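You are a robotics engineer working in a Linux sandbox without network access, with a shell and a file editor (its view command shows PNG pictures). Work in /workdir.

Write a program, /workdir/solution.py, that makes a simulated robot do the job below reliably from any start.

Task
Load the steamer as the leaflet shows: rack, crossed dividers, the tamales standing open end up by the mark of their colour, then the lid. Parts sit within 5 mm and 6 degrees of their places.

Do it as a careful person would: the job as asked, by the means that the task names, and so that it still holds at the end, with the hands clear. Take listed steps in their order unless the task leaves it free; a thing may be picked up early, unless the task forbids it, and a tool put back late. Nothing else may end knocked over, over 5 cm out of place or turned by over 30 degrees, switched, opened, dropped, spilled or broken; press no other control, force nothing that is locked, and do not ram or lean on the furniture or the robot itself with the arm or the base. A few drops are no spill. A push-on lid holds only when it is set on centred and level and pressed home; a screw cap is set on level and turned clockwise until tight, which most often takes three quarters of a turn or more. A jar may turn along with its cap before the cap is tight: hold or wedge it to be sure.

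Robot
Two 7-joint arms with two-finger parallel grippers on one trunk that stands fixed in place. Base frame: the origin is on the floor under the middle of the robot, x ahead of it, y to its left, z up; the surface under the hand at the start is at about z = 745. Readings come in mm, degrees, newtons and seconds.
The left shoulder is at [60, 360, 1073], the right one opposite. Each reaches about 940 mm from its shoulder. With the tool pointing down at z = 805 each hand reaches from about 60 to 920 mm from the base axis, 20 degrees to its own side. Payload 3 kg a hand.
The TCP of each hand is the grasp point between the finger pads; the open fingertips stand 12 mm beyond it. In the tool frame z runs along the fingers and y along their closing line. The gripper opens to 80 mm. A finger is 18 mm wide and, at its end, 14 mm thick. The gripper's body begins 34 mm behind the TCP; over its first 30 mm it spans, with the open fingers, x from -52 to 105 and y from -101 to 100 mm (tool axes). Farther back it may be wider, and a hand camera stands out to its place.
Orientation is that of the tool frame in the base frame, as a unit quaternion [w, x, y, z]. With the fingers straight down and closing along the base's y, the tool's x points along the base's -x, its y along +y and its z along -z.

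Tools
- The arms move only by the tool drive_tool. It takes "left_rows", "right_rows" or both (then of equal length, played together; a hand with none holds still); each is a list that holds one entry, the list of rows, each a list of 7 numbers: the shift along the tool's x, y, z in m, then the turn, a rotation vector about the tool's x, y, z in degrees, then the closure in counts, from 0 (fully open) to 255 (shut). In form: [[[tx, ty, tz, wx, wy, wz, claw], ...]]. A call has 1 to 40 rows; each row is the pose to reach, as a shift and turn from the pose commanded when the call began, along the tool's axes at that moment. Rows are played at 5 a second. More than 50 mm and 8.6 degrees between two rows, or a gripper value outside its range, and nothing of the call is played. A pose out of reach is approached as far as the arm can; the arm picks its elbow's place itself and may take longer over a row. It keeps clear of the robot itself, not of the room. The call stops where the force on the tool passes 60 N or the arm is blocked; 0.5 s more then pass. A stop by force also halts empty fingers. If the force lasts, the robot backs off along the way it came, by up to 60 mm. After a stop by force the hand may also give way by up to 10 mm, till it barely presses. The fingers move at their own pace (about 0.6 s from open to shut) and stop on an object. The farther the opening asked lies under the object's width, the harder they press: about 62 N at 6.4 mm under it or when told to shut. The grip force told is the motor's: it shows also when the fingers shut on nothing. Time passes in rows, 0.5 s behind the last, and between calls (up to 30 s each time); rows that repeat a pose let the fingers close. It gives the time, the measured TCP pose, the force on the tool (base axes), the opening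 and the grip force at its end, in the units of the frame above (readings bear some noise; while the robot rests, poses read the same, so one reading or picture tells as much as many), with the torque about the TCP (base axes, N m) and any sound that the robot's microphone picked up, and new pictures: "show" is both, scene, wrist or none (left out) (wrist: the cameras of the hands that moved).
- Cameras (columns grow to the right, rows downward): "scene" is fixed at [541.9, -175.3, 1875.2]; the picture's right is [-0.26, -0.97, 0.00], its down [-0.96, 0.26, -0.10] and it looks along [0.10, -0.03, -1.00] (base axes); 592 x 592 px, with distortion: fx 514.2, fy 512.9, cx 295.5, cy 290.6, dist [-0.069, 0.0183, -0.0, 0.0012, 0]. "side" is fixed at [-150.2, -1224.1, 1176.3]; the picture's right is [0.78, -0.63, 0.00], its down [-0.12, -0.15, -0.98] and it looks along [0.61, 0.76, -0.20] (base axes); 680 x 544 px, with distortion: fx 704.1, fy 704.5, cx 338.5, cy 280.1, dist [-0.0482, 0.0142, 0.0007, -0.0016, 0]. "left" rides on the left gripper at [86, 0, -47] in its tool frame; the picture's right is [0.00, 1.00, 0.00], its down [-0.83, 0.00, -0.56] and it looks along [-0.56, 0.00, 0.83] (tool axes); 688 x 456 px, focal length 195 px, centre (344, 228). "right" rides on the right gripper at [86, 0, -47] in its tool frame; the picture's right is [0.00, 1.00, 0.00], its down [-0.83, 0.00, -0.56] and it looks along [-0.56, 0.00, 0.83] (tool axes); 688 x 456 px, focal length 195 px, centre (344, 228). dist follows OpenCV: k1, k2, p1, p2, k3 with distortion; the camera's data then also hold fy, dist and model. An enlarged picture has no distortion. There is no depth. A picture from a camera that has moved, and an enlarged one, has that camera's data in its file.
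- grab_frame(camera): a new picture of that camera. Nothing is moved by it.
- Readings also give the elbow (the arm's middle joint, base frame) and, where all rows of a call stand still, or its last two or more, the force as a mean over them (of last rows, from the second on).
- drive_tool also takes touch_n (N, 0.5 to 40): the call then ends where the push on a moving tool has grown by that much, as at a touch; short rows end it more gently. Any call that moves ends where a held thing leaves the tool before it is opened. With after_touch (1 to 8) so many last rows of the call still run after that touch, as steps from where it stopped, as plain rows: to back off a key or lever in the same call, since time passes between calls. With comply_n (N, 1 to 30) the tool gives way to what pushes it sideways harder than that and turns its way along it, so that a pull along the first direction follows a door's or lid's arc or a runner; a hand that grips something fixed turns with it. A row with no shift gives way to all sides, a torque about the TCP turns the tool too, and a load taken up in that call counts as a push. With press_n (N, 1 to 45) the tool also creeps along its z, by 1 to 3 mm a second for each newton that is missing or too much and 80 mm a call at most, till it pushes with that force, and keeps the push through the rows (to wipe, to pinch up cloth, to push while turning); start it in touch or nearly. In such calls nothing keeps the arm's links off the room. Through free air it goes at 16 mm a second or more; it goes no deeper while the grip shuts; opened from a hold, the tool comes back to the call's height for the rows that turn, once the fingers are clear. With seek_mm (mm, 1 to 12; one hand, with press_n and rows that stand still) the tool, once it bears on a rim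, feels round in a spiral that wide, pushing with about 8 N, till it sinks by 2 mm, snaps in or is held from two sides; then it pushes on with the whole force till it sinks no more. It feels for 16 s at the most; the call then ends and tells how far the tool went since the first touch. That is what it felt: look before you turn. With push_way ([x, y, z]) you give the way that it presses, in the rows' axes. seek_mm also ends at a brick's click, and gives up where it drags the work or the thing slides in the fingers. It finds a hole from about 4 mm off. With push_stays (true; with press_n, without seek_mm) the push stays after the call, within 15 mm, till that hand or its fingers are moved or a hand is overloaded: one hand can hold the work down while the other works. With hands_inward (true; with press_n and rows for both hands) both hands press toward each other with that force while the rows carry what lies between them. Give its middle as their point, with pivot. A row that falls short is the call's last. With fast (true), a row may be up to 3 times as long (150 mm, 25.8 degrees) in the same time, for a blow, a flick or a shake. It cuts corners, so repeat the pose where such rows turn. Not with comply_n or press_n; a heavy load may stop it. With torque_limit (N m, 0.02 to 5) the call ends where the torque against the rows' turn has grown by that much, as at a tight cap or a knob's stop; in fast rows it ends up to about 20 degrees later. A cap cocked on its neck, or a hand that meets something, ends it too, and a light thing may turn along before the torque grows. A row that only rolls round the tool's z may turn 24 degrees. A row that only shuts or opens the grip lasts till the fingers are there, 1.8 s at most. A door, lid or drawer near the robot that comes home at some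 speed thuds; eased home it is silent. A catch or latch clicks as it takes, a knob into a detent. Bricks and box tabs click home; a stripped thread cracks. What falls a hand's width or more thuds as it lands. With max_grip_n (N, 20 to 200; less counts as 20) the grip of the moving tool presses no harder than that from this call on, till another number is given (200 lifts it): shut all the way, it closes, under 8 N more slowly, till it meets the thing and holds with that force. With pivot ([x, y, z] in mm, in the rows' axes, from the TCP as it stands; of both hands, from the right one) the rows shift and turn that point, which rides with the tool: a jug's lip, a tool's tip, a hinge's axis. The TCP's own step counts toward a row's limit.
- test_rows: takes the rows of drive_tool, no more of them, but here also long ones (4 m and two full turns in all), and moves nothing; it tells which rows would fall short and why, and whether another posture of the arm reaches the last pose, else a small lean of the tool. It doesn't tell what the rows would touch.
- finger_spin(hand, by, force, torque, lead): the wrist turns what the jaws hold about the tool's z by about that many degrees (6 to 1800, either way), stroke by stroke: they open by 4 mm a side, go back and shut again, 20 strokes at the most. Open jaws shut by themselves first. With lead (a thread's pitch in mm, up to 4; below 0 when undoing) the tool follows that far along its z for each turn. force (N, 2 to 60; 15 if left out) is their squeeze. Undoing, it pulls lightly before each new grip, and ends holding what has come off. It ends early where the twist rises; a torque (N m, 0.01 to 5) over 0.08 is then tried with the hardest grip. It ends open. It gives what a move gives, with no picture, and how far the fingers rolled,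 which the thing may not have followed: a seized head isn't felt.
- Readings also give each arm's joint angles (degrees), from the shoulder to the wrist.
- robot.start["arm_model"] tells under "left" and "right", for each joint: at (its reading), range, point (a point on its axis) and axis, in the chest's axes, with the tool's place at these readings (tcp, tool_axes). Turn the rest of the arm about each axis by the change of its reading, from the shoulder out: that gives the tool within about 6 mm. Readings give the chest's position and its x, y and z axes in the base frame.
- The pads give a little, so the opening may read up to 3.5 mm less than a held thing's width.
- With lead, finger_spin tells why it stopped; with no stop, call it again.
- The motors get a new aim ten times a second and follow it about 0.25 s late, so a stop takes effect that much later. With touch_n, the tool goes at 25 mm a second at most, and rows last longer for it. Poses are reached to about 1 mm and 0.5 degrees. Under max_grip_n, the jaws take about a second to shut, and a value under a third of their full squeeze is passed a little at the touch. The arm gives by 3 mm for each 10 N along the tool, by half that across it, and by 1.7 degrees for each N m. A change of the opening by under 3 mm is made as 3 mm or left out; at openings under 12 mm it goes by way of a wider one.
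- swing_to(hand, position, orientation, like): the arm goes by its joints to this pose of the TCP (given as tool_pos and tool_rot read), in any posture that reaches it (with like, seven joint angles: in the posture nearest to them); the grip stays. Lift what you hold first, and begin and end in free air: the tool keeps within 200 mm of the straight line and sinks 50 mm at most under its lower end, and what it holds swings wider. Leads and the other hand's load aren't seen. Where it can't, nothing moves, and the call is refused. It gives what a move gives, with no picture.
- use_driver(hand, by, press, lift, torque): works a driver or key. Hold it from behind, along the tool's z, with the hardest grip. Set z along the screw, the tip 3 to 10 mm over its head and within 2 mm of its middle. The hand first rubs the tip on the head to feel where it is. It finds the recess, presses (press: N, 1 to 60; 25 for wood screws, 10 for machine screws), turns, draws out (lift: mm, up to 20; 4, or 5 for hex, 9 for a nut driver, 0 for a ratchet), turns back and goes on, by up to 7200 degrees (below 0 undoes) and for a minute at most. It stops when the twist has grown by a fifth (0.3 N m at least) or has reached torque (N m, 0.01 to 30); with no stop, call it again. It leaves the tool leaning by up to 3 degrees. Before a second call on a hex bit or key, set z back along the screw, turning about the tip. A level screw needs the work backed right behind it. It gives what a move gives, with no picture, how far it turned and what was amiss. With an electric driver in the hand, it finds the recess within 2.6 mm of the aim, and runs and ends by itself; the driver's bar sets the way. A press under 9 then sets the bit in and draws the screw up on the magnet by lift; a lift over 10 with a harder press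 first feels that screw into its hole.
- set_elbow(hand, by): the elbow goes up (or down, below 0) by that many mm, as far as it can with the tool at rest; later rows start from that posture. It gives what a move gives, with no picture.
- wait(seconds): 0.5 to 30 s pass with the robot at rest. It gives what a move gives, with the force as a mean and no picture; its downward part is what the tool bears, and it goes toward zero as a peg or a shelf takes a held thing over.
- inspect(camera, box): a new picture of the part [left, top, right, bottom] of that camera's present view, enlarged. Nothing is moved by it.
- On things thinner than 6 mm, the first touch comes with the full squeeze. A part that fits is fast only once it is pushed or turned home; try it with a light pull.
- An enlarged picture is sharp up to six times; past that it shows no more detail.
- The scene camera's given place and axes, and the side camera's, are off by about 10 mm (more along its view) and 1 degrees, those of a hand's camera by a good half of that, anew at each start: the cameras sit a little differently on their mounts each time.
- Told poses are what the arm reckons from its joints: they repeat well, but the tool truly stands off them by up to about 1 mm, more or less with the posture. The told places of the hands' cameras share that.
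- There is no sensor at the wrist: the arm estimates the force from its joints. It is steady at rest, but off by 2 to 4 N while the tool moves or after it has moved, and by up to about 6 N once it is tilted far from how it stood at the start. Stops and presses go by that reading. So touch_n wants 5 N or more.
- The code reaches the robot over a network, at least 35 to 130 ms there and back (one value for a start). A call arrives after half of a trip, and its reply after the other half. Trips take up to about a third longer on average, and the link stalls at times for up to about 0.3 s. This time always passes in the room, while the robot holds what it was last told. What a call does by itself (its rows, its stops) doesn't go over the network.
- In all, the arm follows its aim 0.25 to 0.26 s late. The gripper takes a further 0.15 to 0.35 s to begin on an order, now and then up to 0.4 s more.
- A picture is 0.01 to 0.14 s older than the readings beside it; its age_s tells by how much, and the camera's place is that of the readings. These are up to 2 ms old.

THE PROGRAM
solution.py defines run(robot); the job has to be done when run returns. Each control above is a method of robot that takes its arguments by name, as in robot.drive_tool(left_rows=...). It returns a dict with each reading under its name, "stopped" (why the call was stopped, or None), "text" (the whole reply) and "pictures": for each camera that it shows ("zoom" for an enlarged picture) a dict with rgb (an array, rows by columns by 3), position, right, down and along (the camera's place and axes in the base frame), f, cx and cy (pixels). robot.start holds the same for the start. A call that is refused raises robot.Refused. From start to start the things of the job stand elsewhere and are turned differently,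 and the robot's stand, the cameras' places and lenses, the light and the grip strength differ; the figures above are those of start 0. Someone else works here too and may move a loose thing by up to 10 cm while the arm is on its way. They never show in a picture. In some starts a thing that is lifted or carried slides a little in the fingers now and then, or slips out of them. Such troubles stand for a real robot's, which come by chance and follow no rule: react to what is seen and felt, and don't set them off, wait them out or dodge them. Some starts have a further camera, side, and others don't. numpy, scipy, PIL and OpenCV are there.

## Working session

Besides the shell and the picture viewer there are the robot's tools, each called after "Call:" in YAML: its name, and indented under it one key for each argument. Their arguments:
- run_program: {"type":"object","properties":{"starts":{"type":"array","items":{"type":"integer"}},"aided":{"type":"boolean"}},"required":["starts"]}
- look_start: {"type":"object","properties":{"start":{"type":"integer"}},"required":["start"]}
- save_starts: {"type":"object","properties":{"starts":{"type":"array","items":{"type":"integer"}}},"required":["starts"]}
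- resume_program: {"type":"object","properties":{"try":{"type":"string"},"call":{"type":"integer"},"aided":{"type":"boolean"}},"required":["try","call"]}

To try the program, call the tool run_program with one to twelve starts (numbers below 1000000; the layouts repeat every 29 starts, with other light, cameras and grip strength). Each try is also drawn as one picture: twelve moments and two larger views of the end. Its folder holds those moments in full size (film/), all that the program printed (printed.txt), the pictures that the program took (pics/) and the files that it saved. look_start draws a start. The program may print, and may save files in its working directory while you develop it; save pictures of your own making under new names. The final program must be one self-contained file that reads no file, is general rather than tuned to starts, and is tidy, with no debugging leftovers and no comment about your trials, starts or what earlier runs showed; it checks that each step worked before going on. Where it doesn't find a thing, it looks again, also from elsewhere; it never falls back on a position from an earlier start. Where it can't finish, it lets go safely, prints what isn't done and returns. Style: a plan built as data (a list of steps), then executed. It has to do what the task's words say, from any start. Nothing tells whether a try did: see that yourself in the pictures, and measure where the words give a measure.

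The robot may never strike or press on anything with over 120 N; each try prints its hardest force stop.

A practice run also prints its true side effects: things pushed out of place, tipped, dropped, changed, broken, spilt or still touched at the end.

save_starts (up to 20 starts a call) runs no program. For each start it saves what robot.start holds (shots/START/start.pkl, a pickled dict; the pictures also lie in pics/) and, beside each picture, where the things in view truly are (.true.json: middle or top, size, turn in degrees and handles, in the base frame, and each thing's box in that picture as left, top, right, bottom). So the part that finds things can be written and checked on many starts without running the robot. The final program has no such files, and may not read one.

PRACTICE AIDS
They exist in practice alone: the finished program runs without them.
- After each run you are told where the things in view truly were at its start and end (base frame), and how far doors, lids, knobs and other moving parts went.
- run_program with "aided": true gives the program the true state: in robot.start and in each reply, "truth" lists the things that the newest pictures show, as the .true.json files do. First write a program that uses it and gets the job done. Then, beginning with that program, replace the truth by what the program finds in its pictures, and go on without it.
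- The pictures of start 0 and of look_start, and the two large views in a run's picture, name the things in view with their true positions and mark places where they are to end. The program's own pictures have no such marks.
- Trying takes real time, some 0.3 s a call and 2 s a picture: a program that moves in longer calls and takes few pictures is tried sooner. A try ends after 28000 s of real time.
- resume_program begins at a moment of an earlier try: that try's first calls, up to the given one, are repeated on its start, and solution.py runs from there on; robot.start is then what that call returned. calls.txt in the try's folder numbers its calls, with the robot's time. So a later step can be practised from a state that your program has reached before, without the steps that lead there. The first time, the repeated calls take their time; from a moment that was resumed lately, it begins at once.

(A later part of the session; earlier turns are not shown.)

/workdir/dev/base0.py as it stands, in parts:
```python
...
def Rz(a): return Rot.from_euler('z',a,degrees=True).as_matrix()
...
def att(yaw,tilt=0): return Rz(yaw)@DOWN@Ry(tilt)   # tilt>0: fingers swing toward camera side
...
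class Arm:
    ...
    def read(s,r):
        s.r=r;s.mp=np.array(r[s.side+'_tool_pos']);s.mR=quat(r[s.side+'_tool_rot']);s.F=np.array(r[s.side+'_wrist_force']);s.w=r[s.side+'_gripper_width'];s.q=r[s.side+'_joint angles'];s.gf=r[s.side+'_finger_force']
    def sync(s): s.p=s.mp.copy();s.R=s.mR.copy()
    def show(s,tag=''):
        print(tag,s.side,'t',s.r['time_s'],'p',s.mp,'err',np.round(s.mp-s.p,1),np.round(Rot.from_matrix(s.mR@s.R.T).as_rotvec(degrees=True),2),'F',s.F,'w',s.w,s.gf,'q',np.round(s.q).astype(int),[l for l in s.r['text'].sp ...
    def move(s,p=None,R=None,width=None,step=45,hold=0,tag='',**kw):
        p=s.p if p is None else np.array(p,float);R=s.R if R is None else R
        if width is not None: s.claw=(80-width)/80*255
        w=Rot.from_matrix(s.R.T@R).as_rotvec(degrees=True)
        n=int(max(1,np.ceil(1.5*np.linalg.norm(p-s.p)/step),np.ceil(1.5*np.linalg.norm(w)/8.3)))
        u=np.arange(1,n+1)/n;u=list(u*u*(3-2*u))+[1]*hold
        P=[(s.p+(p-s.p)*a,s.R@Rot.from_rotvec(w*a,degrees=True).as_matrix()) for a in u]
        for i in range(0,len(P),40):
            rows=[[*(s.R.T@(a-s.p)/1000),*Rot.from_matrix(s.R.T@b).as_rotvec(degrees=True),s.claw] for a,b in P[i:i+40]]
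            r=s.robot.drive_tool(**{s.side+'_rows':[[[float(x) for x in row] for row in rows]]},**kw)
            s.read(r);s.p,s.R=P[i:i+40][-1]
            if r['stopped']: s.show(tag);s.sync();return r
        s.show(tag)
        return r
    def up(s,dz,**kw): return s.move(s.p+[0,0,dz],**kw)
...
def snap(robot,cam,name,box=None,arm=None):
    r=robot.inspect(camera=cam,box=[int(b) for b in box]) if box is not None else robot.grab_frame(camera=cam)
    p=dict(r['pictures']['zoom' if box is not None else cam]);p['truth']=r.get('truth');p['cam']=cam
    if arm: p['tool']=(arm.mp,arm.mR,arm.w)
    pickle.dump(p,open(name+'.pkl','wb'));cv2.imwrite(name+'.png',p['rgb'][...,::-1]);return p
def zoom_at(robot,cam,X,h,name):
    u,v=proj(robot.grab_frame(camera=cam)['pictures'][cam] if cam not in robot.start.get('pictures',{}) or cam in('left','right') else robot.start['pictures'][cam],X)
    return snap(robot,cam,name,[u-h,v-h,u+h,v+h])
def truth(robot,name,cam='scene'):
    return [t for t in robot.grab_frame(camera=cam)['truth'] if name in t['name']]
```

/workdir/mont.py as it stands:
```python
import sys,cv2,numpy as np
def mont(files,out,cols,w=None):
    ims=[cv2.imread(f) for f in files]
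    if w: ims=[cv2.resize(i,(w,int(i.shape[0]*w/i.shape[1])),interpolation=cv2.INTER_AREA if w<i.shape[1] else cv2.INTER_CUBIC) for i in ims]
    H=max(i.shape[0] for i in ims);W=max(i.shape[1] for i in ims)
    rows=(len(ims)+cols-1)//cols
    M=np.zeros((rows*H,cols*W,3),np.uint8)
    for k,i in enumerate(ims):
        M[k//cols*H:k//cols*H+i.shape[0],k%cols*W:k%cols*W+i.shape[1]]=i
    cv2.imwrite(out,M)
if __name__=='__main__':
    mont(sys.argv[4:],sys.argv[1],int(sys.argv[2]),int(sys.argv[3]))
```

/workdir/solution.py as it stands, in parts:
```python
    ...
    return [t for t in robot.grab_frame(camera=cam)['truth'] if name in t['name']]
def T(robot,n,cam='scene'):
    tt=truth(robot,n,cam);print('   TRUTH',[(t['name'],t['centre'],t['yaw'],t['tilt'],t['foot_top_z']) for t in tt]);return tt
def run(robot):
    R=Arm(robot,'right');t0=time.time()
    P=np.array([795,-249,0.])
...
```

View /workdir/v/a.png

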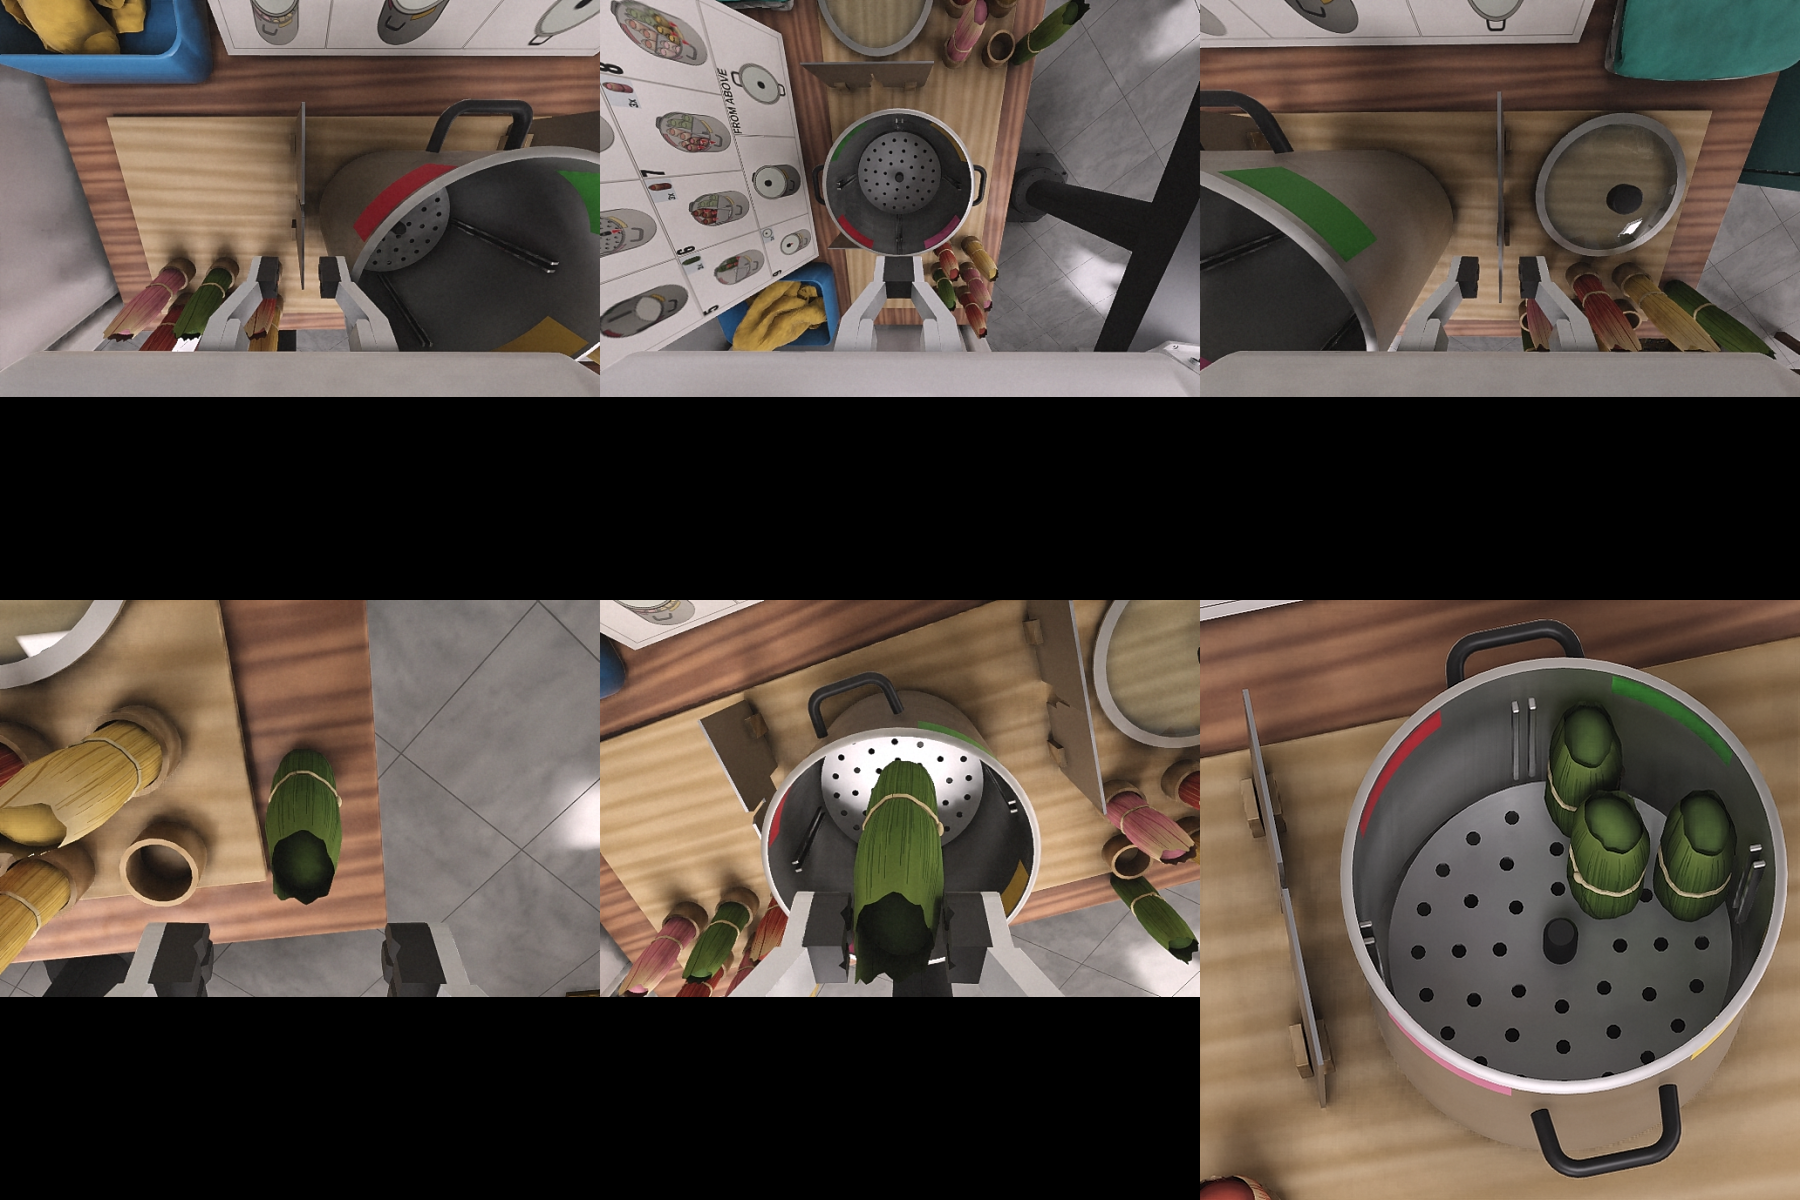

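```bash
cd /workdir; python3 - <<'E'
s=open('dev/base0.py').read()
s=s.replace("""            if r['stopped']: s.show(tag);s.sync();return r
        s.show(tag)
""","""            if r['stopped']: s.show(tag or 'STOP');s.p=s.mp.copy();return r
        if tag: s.show(tag)
        if np.linalg.norm(s.F)<8:
            s.p=s.p+0.4*(s.mp-s.p);s.R=Rot.from_rotvec(0.3*Rot.from_matrix(s.mR@s.R.T).as_rotvec()).as_matrix()@s.R
""")
s=s.replace("and 'joints allow' not in l","and 'joints allow' not in l and 'stops so' not in l").replace("[l for l in s.r","[l[:70] for l in s.r")
s+='''
def T(robot,n,cam='scene'):
    tt=truth(robot,n,cam);print('   TRUTH',[(t['name'][:9],[int(x) for x in t['centre']],int(t['yaw']),t['tilt'],[int(x) for x in t['foot_top_z']]) for t in tt]);return tt
'''
open('dev/base0.py','w').write(s)
E
cat > dev/e3.py <<'E'
def run(robot):
    R=Arm(robot,'right');t0=time.time()
    P=np.array([795,-249,0.])
    def slide(P,d):
        R.move(P+[-84,0,1000],att(0),width=25)
        R.move(P+[-84,0,940]);R.move(P+[-84,0,894],step=20);R.move(width=0,max_grip_n=200,tag='rim')
        R.move(R.p+[*d,0],step=6,touch_n=20,tag='slide')
        R.move(width=25);R.up(80)
        t=T(robot,'pot','right')[0];return np.array([*t['centre'][:2],0]),t['yaw']
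    for nm,c,yaw,d in (('lower',[838,-141,0.],180,(-95,-35)),('upper',[826,-399,0.],270,(0,40))):
        P0=P;P,py=slide(P,d);yaw+=py
        if np.linalg.norm(P-P0)<20: break
        G=att(177,18);off=np.array([-10.,0,0]);tip=Rz(-3)@off+[0,0,848-13]-G[:,2]*12
        R.move(c+tip+[0,0,130],G,width=25)
        R.move(c+tip+[0,0,40],touch_n=8);snap(robot,'right',nm+'0',arm=R)
        R.move(c+tip,step=15,touch_n=8);R.move(width=0,tag='grip')
        R.up(175,step=25,tag='up');T(robot,nm,'right')
        D=Rz(yaw-177)
        R.move(P+D@tip+[0,0,165],D@G)
        R.move(P+D@tip+[0,0,155],D@G,tag='over')
        snap(robot,'right',nm+'1',arm=R);T(robot,nm,'right')
        R.move(P+D@tip+[0,0,130],step=6,touch_n=6,tag='in')
        snap(robot,'right',nm+'2',arm=R);snap(robot,'right',nm+'2z',[200,80,488,280],arm=R)
        R.move(P+D@tip+[0,0,34],step=6,touch_n=6,tag='insert')
        snap(robot,'right',nm+'3',arm=R);T(robot,nm,'right')
        R.move(width=14);R.up(100);T(robot,'er ','right')
    R.move([560,-480,1050],att(100))
    zoom_at(robot,'scene',P+[0,0,850],60,'pot');print(time.time()-t0)
E
cat dev/base0.py dev/e3.py > solution.py
```

```text
(no output)
```

Call:
resume_program:
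  try: "007_start0"
  call: 48
  aided: true

```text
start 0: the program ran to its end; ended at 98 s after 11 calls; force stops 1, the hardest at 72 N; side effects: none; picture: runs/009_start0/film.png
truly, at the start (base frame, mm): steamer pot middle [795.0, -249.0, 829.0], turned -93.0 degrees; steamer rack middle [844.0, -35.0, 781.0], turned 1.0 degrees; lower divider middle [838.0, -134.0, 801.0], turned -3.0 degrees; upper divider middle [826.0, -399.0, 801.0], turned -3.0 degrees; green tamal middle [656.0, -655.0, 797.0], turned 2.0 degrees; green tamal middle [585.0, -436.0, 797.0], turned 61.0 degrees; green tamal middle [714.0, -18.0, 806.0], turned -93.0 degrees; red tamal middle [692.0, -507.0, 806.0], turned -93.0 degrees; red tamal middle [711.0, -85.0, 806.0], turned -93.0 degrees; red tamal middle [652.0, 52.0, 806.0], turned -93.0 degrees; pink tamal middle [695.0, -440.0, 806.0], turned -93.0 degrees; pink tamal middle [717.0, 49.0, 806.0], turned -93.0 degrees; pink tamal middle [649.0, -15.0, 806.0], turned -93.0 degrees; yellow tamal middle [689.0, -574.0, 806.0], turned -93.0 degrees; yellow tamal middle [626.0, -504.0, 806.0], turned -93.0 degrees; yellow tamal middle [645.0, -82.0, 806.0], turned -93.0 degrees
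truly, at the end (base frame, mm): steamer pot middle [795.0, -249.0, 829.0], turned -93.0 degrees; steamer rack middle [795.0, -249.0, 785.0], turned -12.0 degrees; lower divider middle [838.0, -138.0, 801.0], turned -3.0 degrees; upper divider middle [826.0, -399.0, 801.0], turned -3.0 degrees; green tamal middle [656.0, -655.0, 797.0], turned 2.0 degrees; green tamal middle [585.0, -436.0, 797.0], turned 61.0 degrees; green tamal middle [714.0, -18.0, 806.0], turned -93.0 degrees; red tamal middle [692.0, -507.0, 806.0], turned -93.0 degrees; red tamal middle [711.0, -85.0, 806.0], turned -93.0 degrees; red tamal middle [652.0, 52.0, 806.0], turned -93.0 degrees; pink tamal middle [695.0, -439.0, 806.0], turned -93.0 degrees; pink tamal middle [717.0, 49.0, 806.0], turned -93.0 degrees; pink tamal middle [649.0, -15.0, 806.0], turned -93.0 degrees; yellow tamal middle [689.0, -574.0, 806.0], turned -93.0 degrees; yellow tamal middle [627.0, -504.0, 806.0], turned -93.0 degrees; yellow tamal middle [646.0, -82.0, 806.0], turned -93.0 degrees
rim right t 85.0 p [ 712.5 -251.9  916.6] err [ 1.5 -2.9 22.6] [-0.11 -0.75  0.17] F [-3.9 -1.9  3.5] w 0.0 9.5 q [  3  29   7 102  -5  49  12] ['stopped in row 1 (right hand): the force on the tool passed its limit ']
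slide right t 91.2 p [ 617.8 -286.1  914.2] err [ 0.3  0.8 -2.4] [ 0.   -0.86  0.05] F [ 0.2 -0.3  1.4] w 0.0 0.0 q [  0  15   7 125  -3  40  10] []
   TRUTH [('steamer p', [795, -249, 829], -93, 0, [755, 904])]
22.752036094665527
```

```bash
cd /workdir; sed -i 's/R.move(P+\[-84,0,1000\],att(0),width=25)/R.move(P+[-84,0,1000],att(90),width=25)/; s/R.move(P+\[-84,0,894\],step=20)/R.move(P+[-84,0,898],step=20,touch_n=8)/' dev/e3.py; cat dev/base0.py dev/e3.py > solution.py
```

```text
(no output)
```

Call:
resume_program:
  try: "007_start0"
  call: 48
  aided: true

```text
start 0: the program ran to its end; ended at 166 s after 59 calls; force stops 0; side effects: none; picture: runs/010_start0/film.png
truly, at the start (base frame, mm): steamer pot middle [795.0, -249.0, 829.0], turned -93.0 degrees; steamer rack middle [844.0, -35.0, 781.0], turned 1.0 degrees; lower divider middle [838.0, -134.0, 801.0], turned -3.0 degrees; upper divider middle [826.0, -399.0, 801.0], turned -3.0 degrees; green tamal middle [656.0, -655.0, 797.0], turned 2.0 degrees; green tamal middle [585.0, -436.0, 797.0], turned 61.0 degrees; green tamal middle [714.0, -18.0, 806.0], turned -93.0 degrees; red tamal middle [692.0, -507.0, 806.0], turned -93.0 degrees; red tamal middle [711.0, -85.0, 806.0], turned -93.0 degrees; red tamal middle [652.0, 52.0, 806.0], turned -93.0 degrees; pink tamal middle [695.0, -440.0, 806.0], turned -93.0 degrees; pink tamal middle [717.0, 49.0, 806.0], turned -93.0 degrees; pink tamal middle [649.0, -15.0, 806.0], turned -93.0 degrees; yellow tamal middle [689.0, -574.0, 806.0], turned -93.0 degrees; yellow tamal middle [626.0, -504.0, 806.0], turned -93.0 degrees; yellow tamal middle [645.0, -82.0, 806.0], turned -93.0 degrees
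truly, at the end (base frame, mm): steamer pot middle [698.0, -260.0, 829.0], turned -99.0 degrees; steamer rack middle [705.0, -259.0, 785.0], turned -18.0 degrees; lower divider middle [698.0, -261.0, 831.0], turned -99.0 degrees; upper divider middle [697.0, -260.0, 857.0], turned -9.0 degrees; green tamal middle [656.0, -655.0, 797.0], turned 2.0 degrees; green tamal middle [585.0, -436.0, 797.0], turned 61.0 degrees; green tamal middle [714.0, -18.0, 806.0], turned -93.0 degrees; red tamal middle [692.0, -507.0, 806.0], turned -93.0 degrees; red tamal middle [711.0, -85.0, 806.0], turned -93.0 degrees; red tamal middle [652.0, 52.0, 806.0], turned -93.0 degrees; pink tamal middle [695.0, -439.0, 806.0], turned -93.0 degrees; pink tamal middle [717.0, 49.0, 806.0], turned -93.0 degrees; pink tamal middle [648.0, -15.0, 806.0], turned -93.0 degrees; yellow tamal middle [689.0, -574.0, 806.0], turned -93.0 degrees; yellow tamal middle [626.0, -504.0, 806.0], turned -93.0 degrees; yellow tamal middle [645.0, -82.0, 806.0], turned -93.0 degrees
  TRUTH [('lower div', [837, -141, 976], -3, 0, [929, 1023])]
over right t 111.3 p [ 700.6 -270.5 1002. ] err [-0.1 -0.2  0.6] [-0.15 -0.1  -0.26] F [-3.3 -1.1  0.6] w 1.8 61.9 q [  3  24  12  96 -24  68 -63] []
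   TRUTH [('lower div', [700, -284, 956], -93, 0, [909, 1004])]
in right t 113.5 p [ 700.9 -270.5  976. ] err [ 0.2 -0.2 -0.4] [-0.11 -0.07 -0.19] F [-2.  -1.3  2.2] w 1.8 62.3 q [  3  26  11  98 -25  65 -62] []
insert right t 119.5 p [ 701.3 -270.7  880.6] err [ 0.6 -0.4  0.2] [-0.08 -0.05 -0.13] F [-2.8 -3.2  3.4] w 1.8 61.6 q [  3  33  10 100 -28  55 -57] []
   TRUTH [('lower div', [701, -284, 835], -93, 0, [788, 882])]
   TRUTH [('steamer p', [700, -284, 829], -93, 0, [755, 904]), ('steamer r', [707, -282, 785], -11, 0, [758, 811]), ('lower div', [700, -285, 831], -93, 0, [785, 878]), ('upper div', [826, -399, 801], -3, 2, [755, 848])]
rim right t 128.4 p [ 616.3 -283.2  898. ] err [0.2 0.6 0. ] [-0.04 -0.23  0.62] F [-2.1 -0.1  2.8] w 3.5 61.9 q [ -6  17  14 125  -7  39 -78] []
slide right t 131.1 p [ 615.9 -249.4  899.1] err [-0.3 -5.8  1.1] [-0.75 -0.08 -1.83] F [ -3.1 -12.    3.8] w 3.6 62.2 q [ -3  18  14 123  -8  40 -71] []
   TRUTH [('steamer p', [698, -260, 829], -99, 0, [755, 904])]
grip right t 146.3 p [ 813.2 -397.9  847. ] err [ 0.6 -0.2  0.4] [-0.15  0.01  0.16] F [-3.  -4.5  3.4] w 1.9 61.8 q [ -19   47   18   90  -25   28 -165] []
up right t 149.2 p [ 812.9 -397.2 1022. ] err [0.  0.6 0.3] [0.03 0.02 0.02] F [-2.5 -2.2 -0.1] w 1.9 62.0 q [ -23   33   25   88  -18   45 -170] []
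   TRUTH [('upper div', [825, -398, 976], -3, 0, [930, 1023])]
over right t 152.1 p [ 684.6 -257.7 1001.1] err [ 0.1  0.2 -0.3] [-0.05  0.    0.52] F [-2.3 -1.2  1.5] w 1.9 62.3 q [ -16   13   27  119  -21   34 -146] []
   TRUTH [('upper div', [697, -260, 956], -9, 0, [909, 1002])]
in right t 154.3 p [ 684.3 -258.4  976.3] err [-0.2 -0.5 -0.1] [-0.12  0.12  0.23] F [-1.6 -2.   1.5] w 1.9 62.0 q [ -16   16   26  120  -24   31 -144] []
insert right t 159.2 p [ 684.8 -257.7  902.8] err [ 0.3  0.2 22.4] [ 0.15 -0.29 -0.03] F [-3.7 -2.6  2.5] w 1.9 62.1 q [ -12   24   20  120  -33   23 -136] ['stopped in row 19 (right hand): the force on the tool changed by as mu']
   TRUTH [('upper div', [698, -260, 857], -9, 0, [810, 905])]
   TRUTH [('steamer p', [698, -260, 829], -99, 0, [755, 904]), ('steamer r', [705, -259, 785], -18, 0, [758, 811]), ('lower div', [698, -261, 831], -99, 1, [785, 878]), ('upper div', [697, -260, 857], -9, 0, [810, 905])]
141.73557353019714
```

```bash
cd /workdir; cd runs/010_start0; head -6 printed.txt | cut -c1-200; python3 ../../mont.py ../../v/a.png 3 600 lower0.png lower1.png lower2z.png upper1.png upper2z.png pot.png
```

```text
rim right t 82.8 p [ 711.4 -248.5  897.9] err [0.3 0.5 0.1] [ 0.09 -0.14  0.57] F [-3.4  0.6  1. ] w 3.5 62.4 q [ -6  32  18 101 -12  48 -74] []
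slide right t 88.8 p [ 617.1 -283.4  897.8] err [ 0.9  0.4 -0.1] [-0.18 -0.34  0.72] F [3.1 0.9 0.4] w 3.5 61.7 q [-11  18  19 125  -9  39 -77] []
   TRUTH [('steamer p', [700, -284, 829], -93, 0, [755, 904])]
grip right t 103.3 p [ 823.9 -137.8  847. ] err [-0.4  2.6  0.4] [0.69 0.02 0.22] F [-1.   2.4  1.8] w 1.9 61.5 q [   0   56   23   75  -37   39 -140] []
up right t 106.1 p [ 824.3 -139.5 1021.6] err [ 0.2 -0.1 -0.1] [-0.17  0.15 -0.07] F [-2.7 -2.5  0.1] w 1.8 62.6 q [  -2   43   28   72  -30   55 -145] []
   TRUTH [('lower div', [837, -141, 976], -3, 0, [929, 1023])]
```

View /workdir/v/a.png

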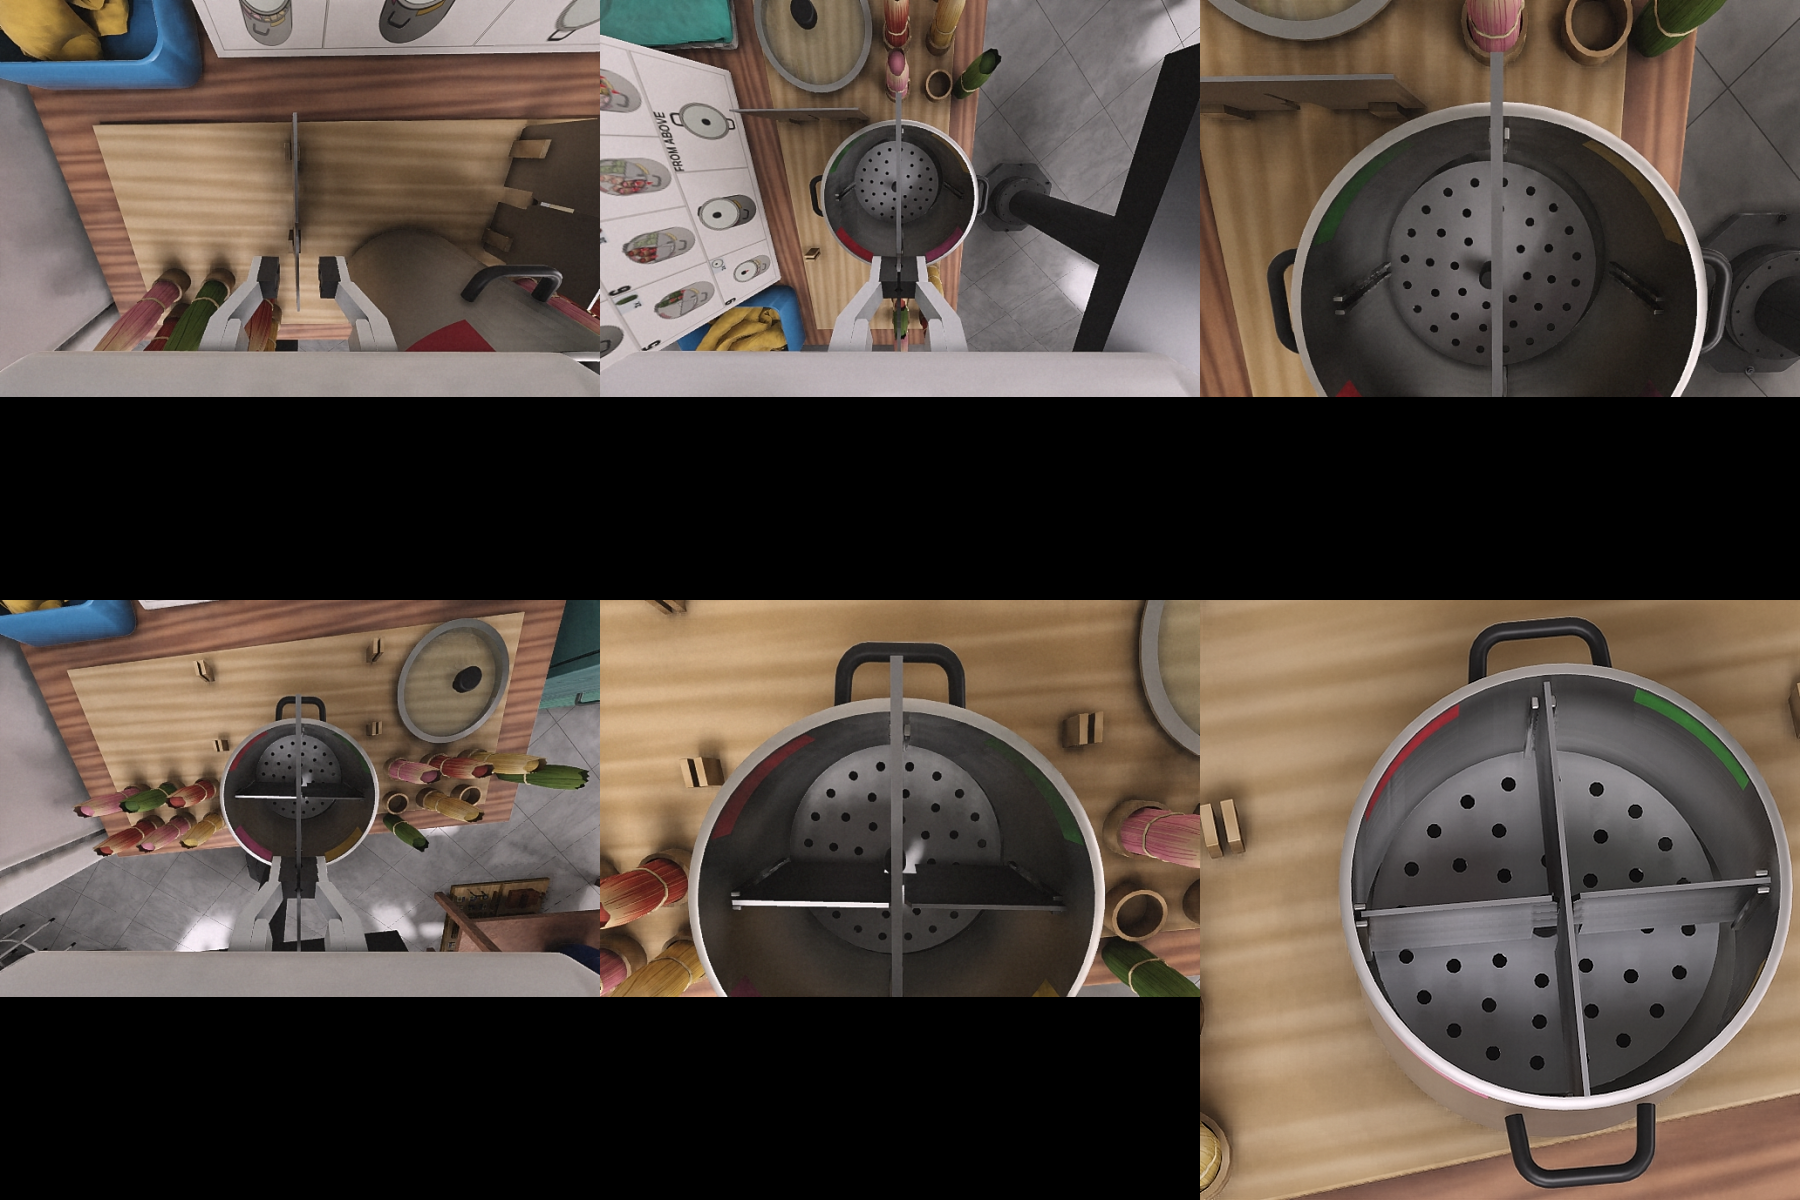

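```bash
cd /workdir; cat > dev/room.py <<'E'
import json,pickle,glob,numpy as np,cv2
from scipy.optimize import least_squares
from scipy.spatial.transform import Rotation as Rot
def proj(p,X,c=np.zeros(6)):
    M=Rot.from_rotvec(c[3:],degrees=True).as_matrix()@np.stack([p['right'],p['down'],p['along']],1)
    d=(np.array(X,float)-p['position']-c[:3])@M
    x,y=d[...,0]/d[...,2],d[...,1]/d[...,2]
    k=p.get('dist',[0]*5); r=x*x+y*y; s=1+k[0]*r+k[1]*r*r
    return np.stack([p['cx']+p['f']*(x*s+2*k[2]*x*y+k[3]*(r+2*x*x)),p['cy']+p.get('fy',p['f'])*(y*s+k[2]*(r+2*y*y)+2*k[3]*x*y)],-1)
a=np.linspace(0,2*np.pi,40);ring=np.stack([np.cos(a),np.sin(a),0*a],1)
ims=[]
for s in range(29):
    d=pickle.load(open(f'shots/{s}/start.pkl','rb'));p=d['pictures']['scene']
    T={}
    for f in sorted(glob.glob(f'shots/{s}/pics/*.true.json')):
        for t in json.load(open(f))['things']: T[(t['name'],tuple(t['centre']))]=t
    D=[t for t in T.values() if 'divider' in t['name']]
    lo,up=[np.array(t['centre']) for t in sorted(D,key=lambda t:t['name'])]
    O=(lo+up)/2;O[2]=D[0]['foot_top_z'][0];v=(lo-up);sep=np.linalg.norm(v);v/=sep;u=np.cross(v,[0,0,1]);B=np.stack([u,v,[0,0,1]],1)
    k=D[0]['size'][0]/162
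    pts=[];bx=[]
    for t in json.load(open(f'shots/{s}/pics/000_scene.true.json'))['things']:
        c=np.array(t['centre']);c[2]=t['foot_top_z'][0]
        if 'rack' in t['name']: pts.append(c+ring*75*k+[0,0,25*k]);bx.append(t['box'])
        elif 'tamal' in t['name'] and t['tilt']<2: pts.append(np.concatenate([c+ring*r*k+[0,0,z*k] for r,z in((15,18),(16.3,41),(15.7,62),(11.5,97))]));bx.append(t['box'])
    def res(c):
        return np.concatenate([np.r_[proj(p,P,c).min(0),proj(p,P,c).max(0)]-b for P,b in zip(pts,bx)]+[c[:3]/8,c[3:]/.7])
    c=least_squares(res,np.zeros(6),loss='soft_l1').x
    gx,gy=np.meshgrid(np.arange(400,-450,-1.),np.arange(650,-550,-1.),indexing='ij')
    X=O+np.stack([gx,gy,0*gx-9.5*k],-1)@B.T
    m=proj(p,X,c).astype(np.float32)
    ims.append(cv2.remap(p['rgb'],m[...,0],m[...,1],cv2.INTER_LINEAR))
    out=f"{s} k {k:.3f} sep {sep/k:.1f} O {np.round(O)} yaw {np.degrees(np.arctan2(u[1],u[0])):.1f} fw {d['pictures']['left']['f']} {d['pictures']['right']['f']} fs {p['f']} L {np.round((d['left_tool_pos']-O)@B)}"
    for t in T.values():
        q=(np.array(t['centre'])-O)@B
        if 'pot' in t['name']: out+=f' pot {np.round(q[:2])}'
        if t['tilt']>5:
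            th=np.radians(t['tilt']);out+=f" wall {q[1]+k*(51.5*np.sin(th)+10.5*np.cos(th)):.0f} at x {q[0]:.0f}"
    print(out)
cv2.imwrite('v/a.png',np.clip(np.median(ims,0)*1.3,0,255).astype(np.uint8)[...,::-1])
E
python3 dev/room.py
```

```text
0 k 1.000 sep 265.3 O [ 832. -266.  755.] yaw -2.6 fw 194.9 194.9 fs 514.2 L [-377.  364.  400.] pot [-38.  16.]
1 k 1.006 sep 265.4 O [ 860. -200.  756.] yaw -4.9 fw 194.9 194.9 fs 495.4 L [-320.  384.  305.] pot [-118.  -13.] wall 459 at x -131
2 k 1.031 sep 265.9 O [ 828. -101.  755.] yaw 1.5 fw 194.9 194.9 fs 542.4 L [-273.  332.  300.] pot [-60.  -4.]Traceback (most recent call last):
  File "/workdir/dev/room.py", line 25, in <module>
    elif 'tamal' in t['name'] and t['tilt']<2: pts.append(np.concatenate([c+ring*r*k+[0,0,z*k] for r,z in((15,18),(16.3,41),(15.7,62),(11.5,97))]));bx.append(t['box'])
                                                                                                                                                              ~^^^^^^^
KeyError: 'box'
```

View /workdir/v/a.png

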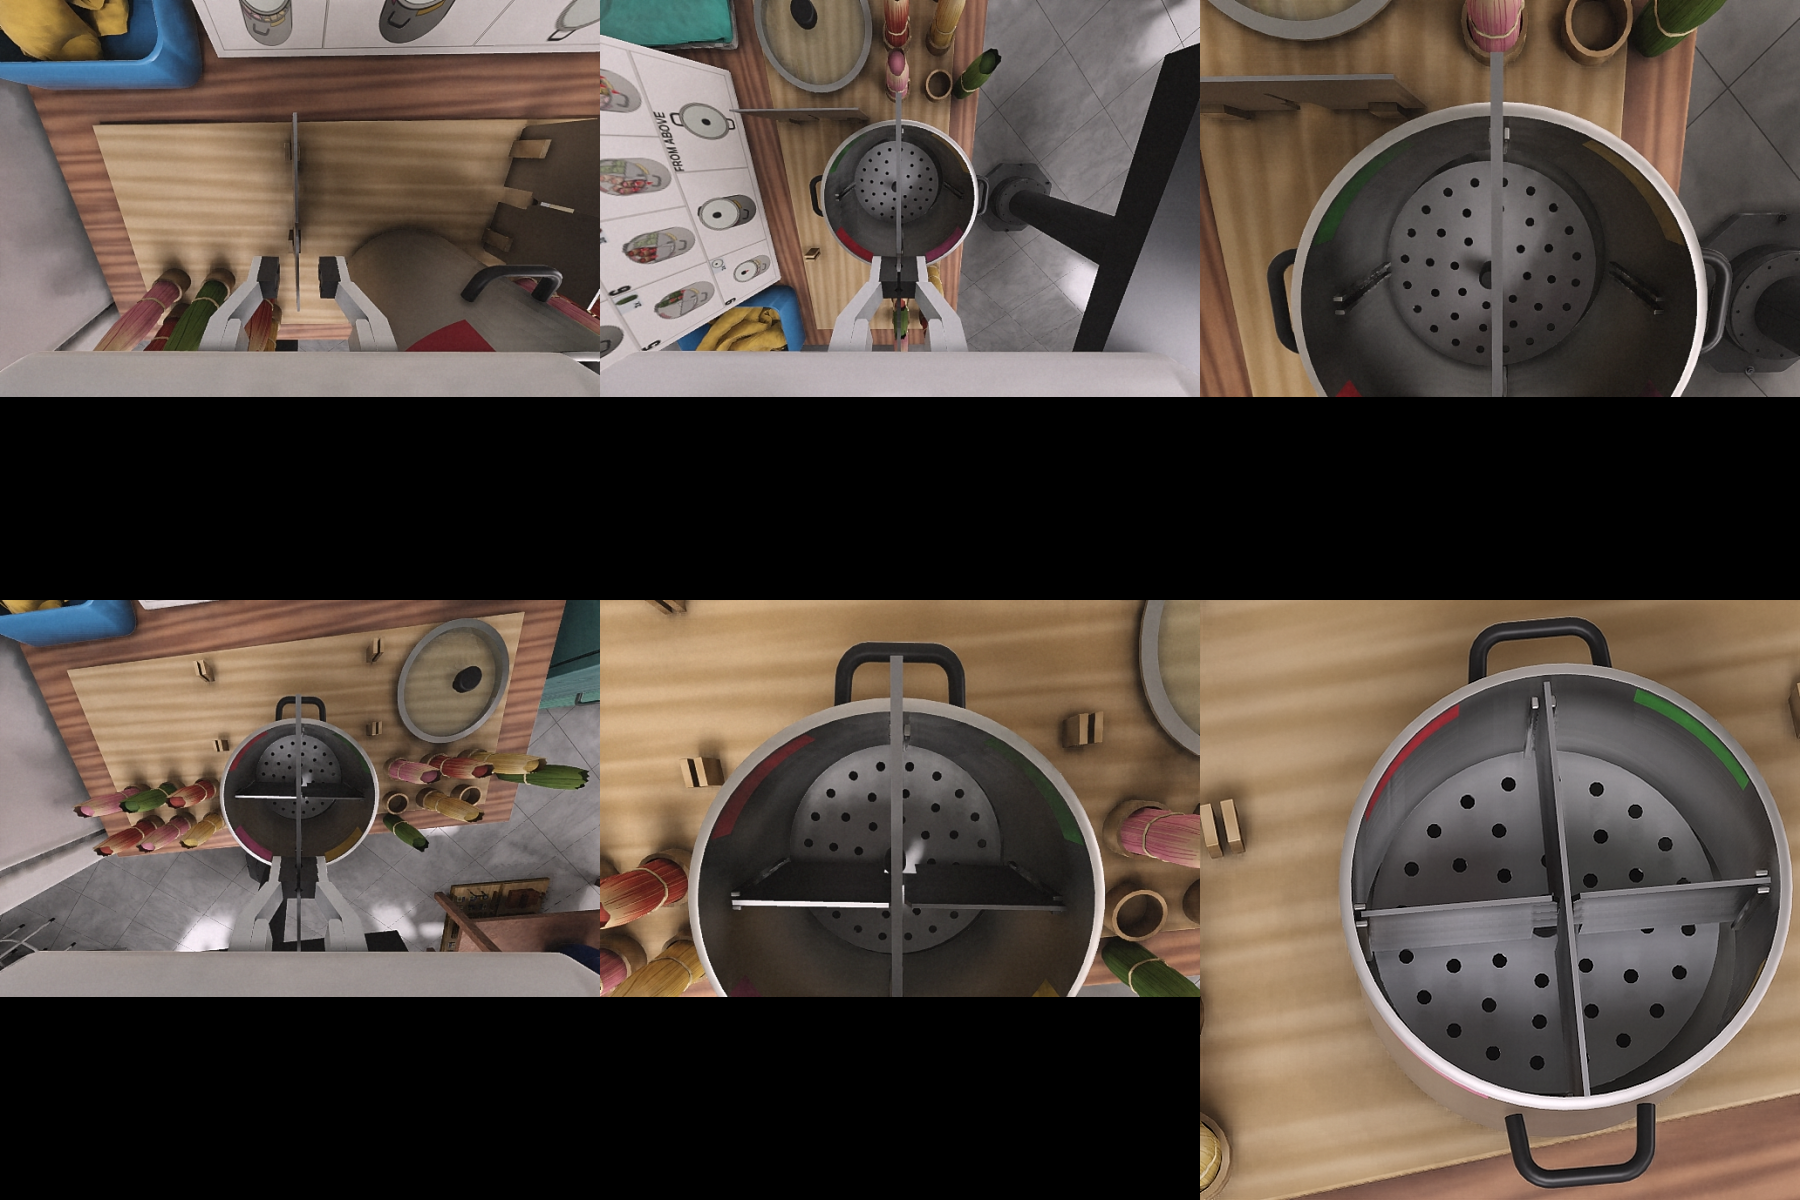

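```bash
cd /workdir; sed -i "s/        c=np.array(t\['centre'\]);c\[2\]/        if 'box' not in t: continue\n        c=np.array(t['centre']);c[2]/; s/ fw {d\['pictures'\]\['left'\]\['f'\]} {d\['pictures'\]\['right'\]\['f'\]} fs {p\['f'\]}//; s/ sep {sep\/k:.1f}//" dev/room.py; python3 dev/room.py && cp v/a.png v/room.png
```

```text
0 k 1.000 O [ 832. -266.  755.] yaw -2.6 L [-377.  364.  400.] pot [-38.  16.]
1 k 1.006 O [ 860. -200.  756.] yaw -4.9 L [-320.  384.  305.] pot [-118.  -13.] wall 459 at x -131
2 k 1.031 O [ 828. -101.  755.] yaw 1.5 L [-273.  332.  300.] pot [-60.  -4.]
3 k 1.025 O [817. -88. 763.] yaw -0.8 L [-337.  309.  387.] pot [-97.   6.]
4 k 0.994 O [ 838. -128.  763.] yaw -6.1 L [-235.  359.  324.] pot [-89. -23.]
5 k 1.012 O [ 866. -184.  762.] yaw -5.8 L [-332.  308.  340.] pot [-71.  -2.]
6 k 1.056 O [831. -81. 757.] yaw -3.3 L [-441.  317.  358.] pot [-140.   10.]
7 k 1.062 O [848. -39. 748.] yaw 0.4 L [-304.  308.  397.] pot [-75.   1.]
8 k 1.043 O [ 834. -106.  762.] yaw 2.9 L [-306.  356.  305.] pot [-73.  -2.]
9 k 1.037 O [ 806. -270.  754.] yaw -5.2 L [-376.  373.  319.] pot [-26.  -9.]
10 k 1.049 O [838. -81. 762.] yaw -2.7 L [-329.  275.  356.] pot [-74.  -1.] wall 458 at x -94
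11 k 1.025 O [ 812. -138.  760.] yaw -2.7 L [-390.  327.  384.] pot [-73.  -1.]
12 k 1.025 O [834.  16. 762.] yaw 3.6 L [-321.  349.  395.] pot [-73.  -1.]
13 k 0.994 O [ 848. -200.  750.] yaw -1.1 L [-257.  329.  319.] pot [-69.  -1.]
14 k 1.049 O [ 864. -204.  764.] yaw -4.3 L [-354.  400.  326.] pot [-55.  11.]
15 k 1.037 O [ 868. -180.  763.] yaw -3.3 L [-233.  325.  299.] pot [-73.  -2.]
16 k 1.025 O [ 846. -172.  755.] yaw -1.5 L [-314.  319.  334.] pot [-70.  13.] wall 459 at x -57
17 k 1.056 O [ 826. -172.  751.] yaw -0.8 L [-231.  341.  342.] pot [-74.  -2.]
18 k 1.062 O [854. -65. 764.] yaw 4.7 L [-396.  318.  341.] pot [-112.   -2.] wall 458 at x -107
19 k 1.006 O [818.  -9. 761.] yaw 6.2 L [-221.  333.  309.] pot [-70.  -2.]
20 k 0.988 O [817. -83. 750.] yaw 4.8 L [-366.  354.  386.] pot [-69.  -2.]
21 k 0.988 O [ 822. -180.  754.] yaw -1.1 L [-289.  292.  341.] pot [-69.  -2.]
22 k 1.012 O [ 820. -281.  758.] yaw -3.4 L [-376.  387.  356.] pot [-71.  -1.]
23 k 1.031 O [ 811. -161.  751.] yaw -3.8 L [-369.  368.  296.] pot [ 0. 13.]
24 k 0.994 O [ 835. -108.  761.] yaw 0.9 L [-285.  348.  336.] pot [-70.  -1.] wall 459 at x -59
25 k 1.043 O [ 832. -108.  753.] yaw -3.9 L [-266.  328.  341.] pot [-74.  -2.]
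26 k 0.994 O [836. -30. 747.] yaw 3.0 L [-400.  292.  349.] pot [-70.  -2.]
27 k 1.068 O [ 856. -194.  746.] yaw -4.6 L [-421.  308.  390.] pot [-75.  -3.]
28 k 1.006 O [ 804. -144.  746.] yaw -6.7 L [-220.  343.  387.] pot [-70.  -2.] wall 460 at x -58
```

View /workdir/v/room.png

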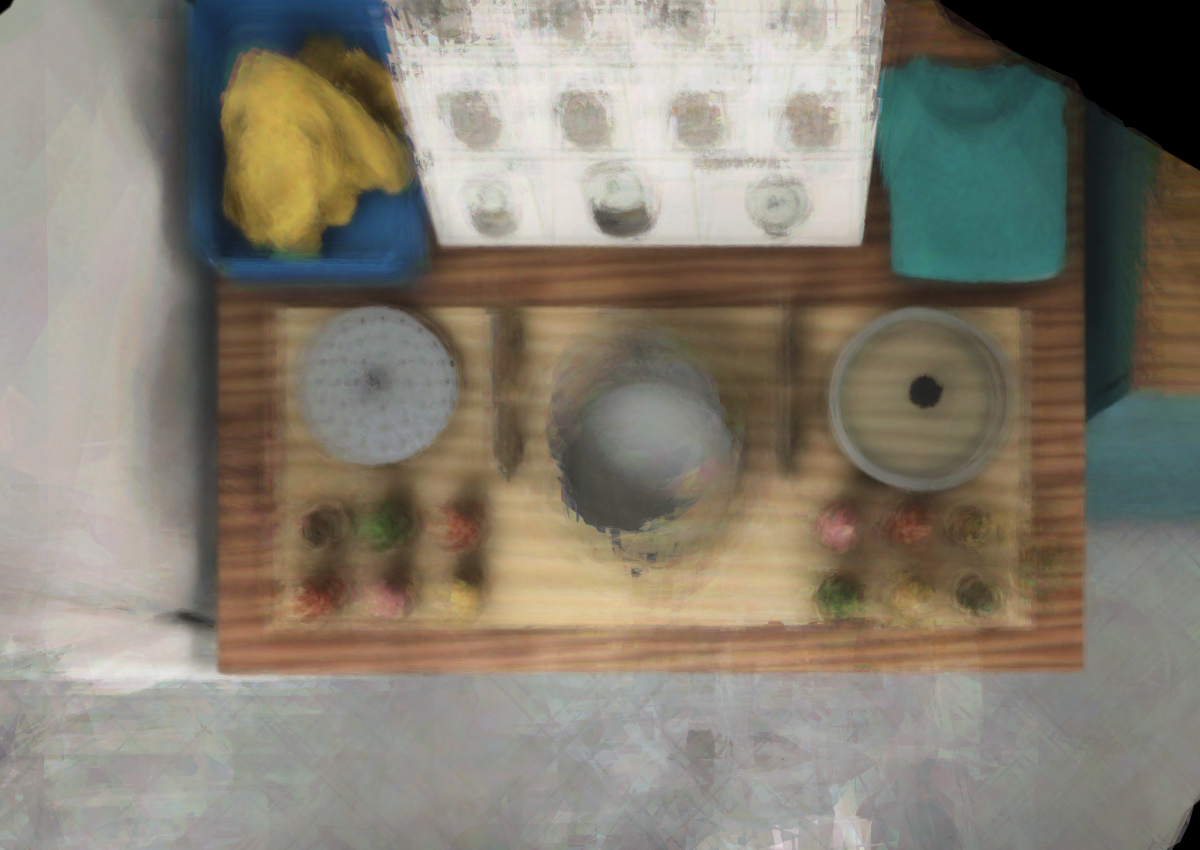

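```bash
cd /workdir; mkdir -p src; cat > src/10_geometry.py <<'E'


# ---------------------------------------------------------------------------
# Poses: 4 x 4 matrices, in mm and degrees
# ---------------------------------------------------------------------------

def shift(x=0.0, y=0.0, z=0.0):
    pose = np.eye(4)
    pose[:3, 3] = x, y, z
    return pose


def turn(x=0.0, y=0.0, z=0.0):
    """The turn by a rotation vector."""
    pose = np.eye(4)
    pose[:3, :3] = cv2.Rodrigues(np.radians([x, y, z]))[0]
    return pose


def turn_of(pose):
    return Rotation.from_matrix(pose[:3, :3]).as_rotvec(degrees=True)


def place_of(pose):
    return pose[:3, 3]


def heading(vector):
    return np.degrees(np.arctan2(vector[1], vector[0]))


def lean_of(pose):
    """The angle between a pose's z axis and the vertical."""
    return np.degrees(np.arccos(np.clip(pose[2, 2], -1, 1)))


def moved_to(pose, place):
    return shift(*(np.asarray(place) - place_of(pose))) @ pose


def apply(pose, points):
    return np.asarray(points, float) @ pose[:3, :3].T + pose[:3, 3]


def unit(vectors):
    return vectors / np.maximum(norm(vectors, axis=-1, keepdims=True), 1e-9)


def wrapped(angle, middle=0.0):
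    return (angle - middle + 180) % 360 - 180 + middle


def ring(radius, z, angles):
    """Points on level circles about the z axis."""
    angles = np.radians(angles)
    return np.stack(np.broadcast_arrays(radius * np.cos(angles), radius * np.sin(angles), z), -1)


DOWN = turn(y=180)


def tool_pose(place, yaw, tilt=0.0):
    """Fingers down, then tilted about their closing line; above 0 the camera's side rises."""
    return shift(*place) @ turn(z=yaw) @ DOWN @ turn(y=tilt)
E
cat > dev/s1.py <<'E'
def run(robot):
    R=Arm(robot,'right');L=Arm(robot,'left')
    D=sorted([t for t in robot.start['truth'] if 'divider' in t['name']],key=lambda t:t['name'])
    lo,up=[np.array(t['centre']) for t in D]
    O=(lo+up)/2;O[2]=D[0]['foot_top_z'][0];v=(lo-up);k=np.linalg.norm(v)/265.4;v/=np.linalg.norm(v);u=np.cross(v,[0,0,1]);B=np.stack([u,v,[0,0,1]],1)
    O=O-66*k*u
    pickle.dump(robot.start['truth'],open('truth.pkl','wb'))
    for A,sg,park in ((L,1,[360,330,1100]),(R,-1,[330,-480,1060])):
        if sg==1: R.move([420,-480,1080])
        for i,(x,y,z) in enumerate([(-250,250,310),(-110,230,270),(-230,90,270)]):
            p=O+B@[x,y*sg,z]
            A.move(p,att(0))
            snap(robot,A.side,f'{A.side}{i}',arm=A)
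            if i==0: snap(robot,A.side,f'{A.side}f',[204,228,484,414],arm=A)
        A.move(park,att(0))
    p=snap(robot,'scene','scene')
    for i,y in enumerate((240,-240)):
        c=np.array(proj(p,O+B@[-20,y,40]));h=np.linalg.norm(np.array(proj(p,O+B@[-20,y+270,40]))-c)
        snap(robot,'scene',f'tile{i}',[*np.maximum(c-h,0),*np.minimum(c+h,591)])
E
cat dev/base0.py dev/s1.py > solution.py
```

```text
(no output)
```

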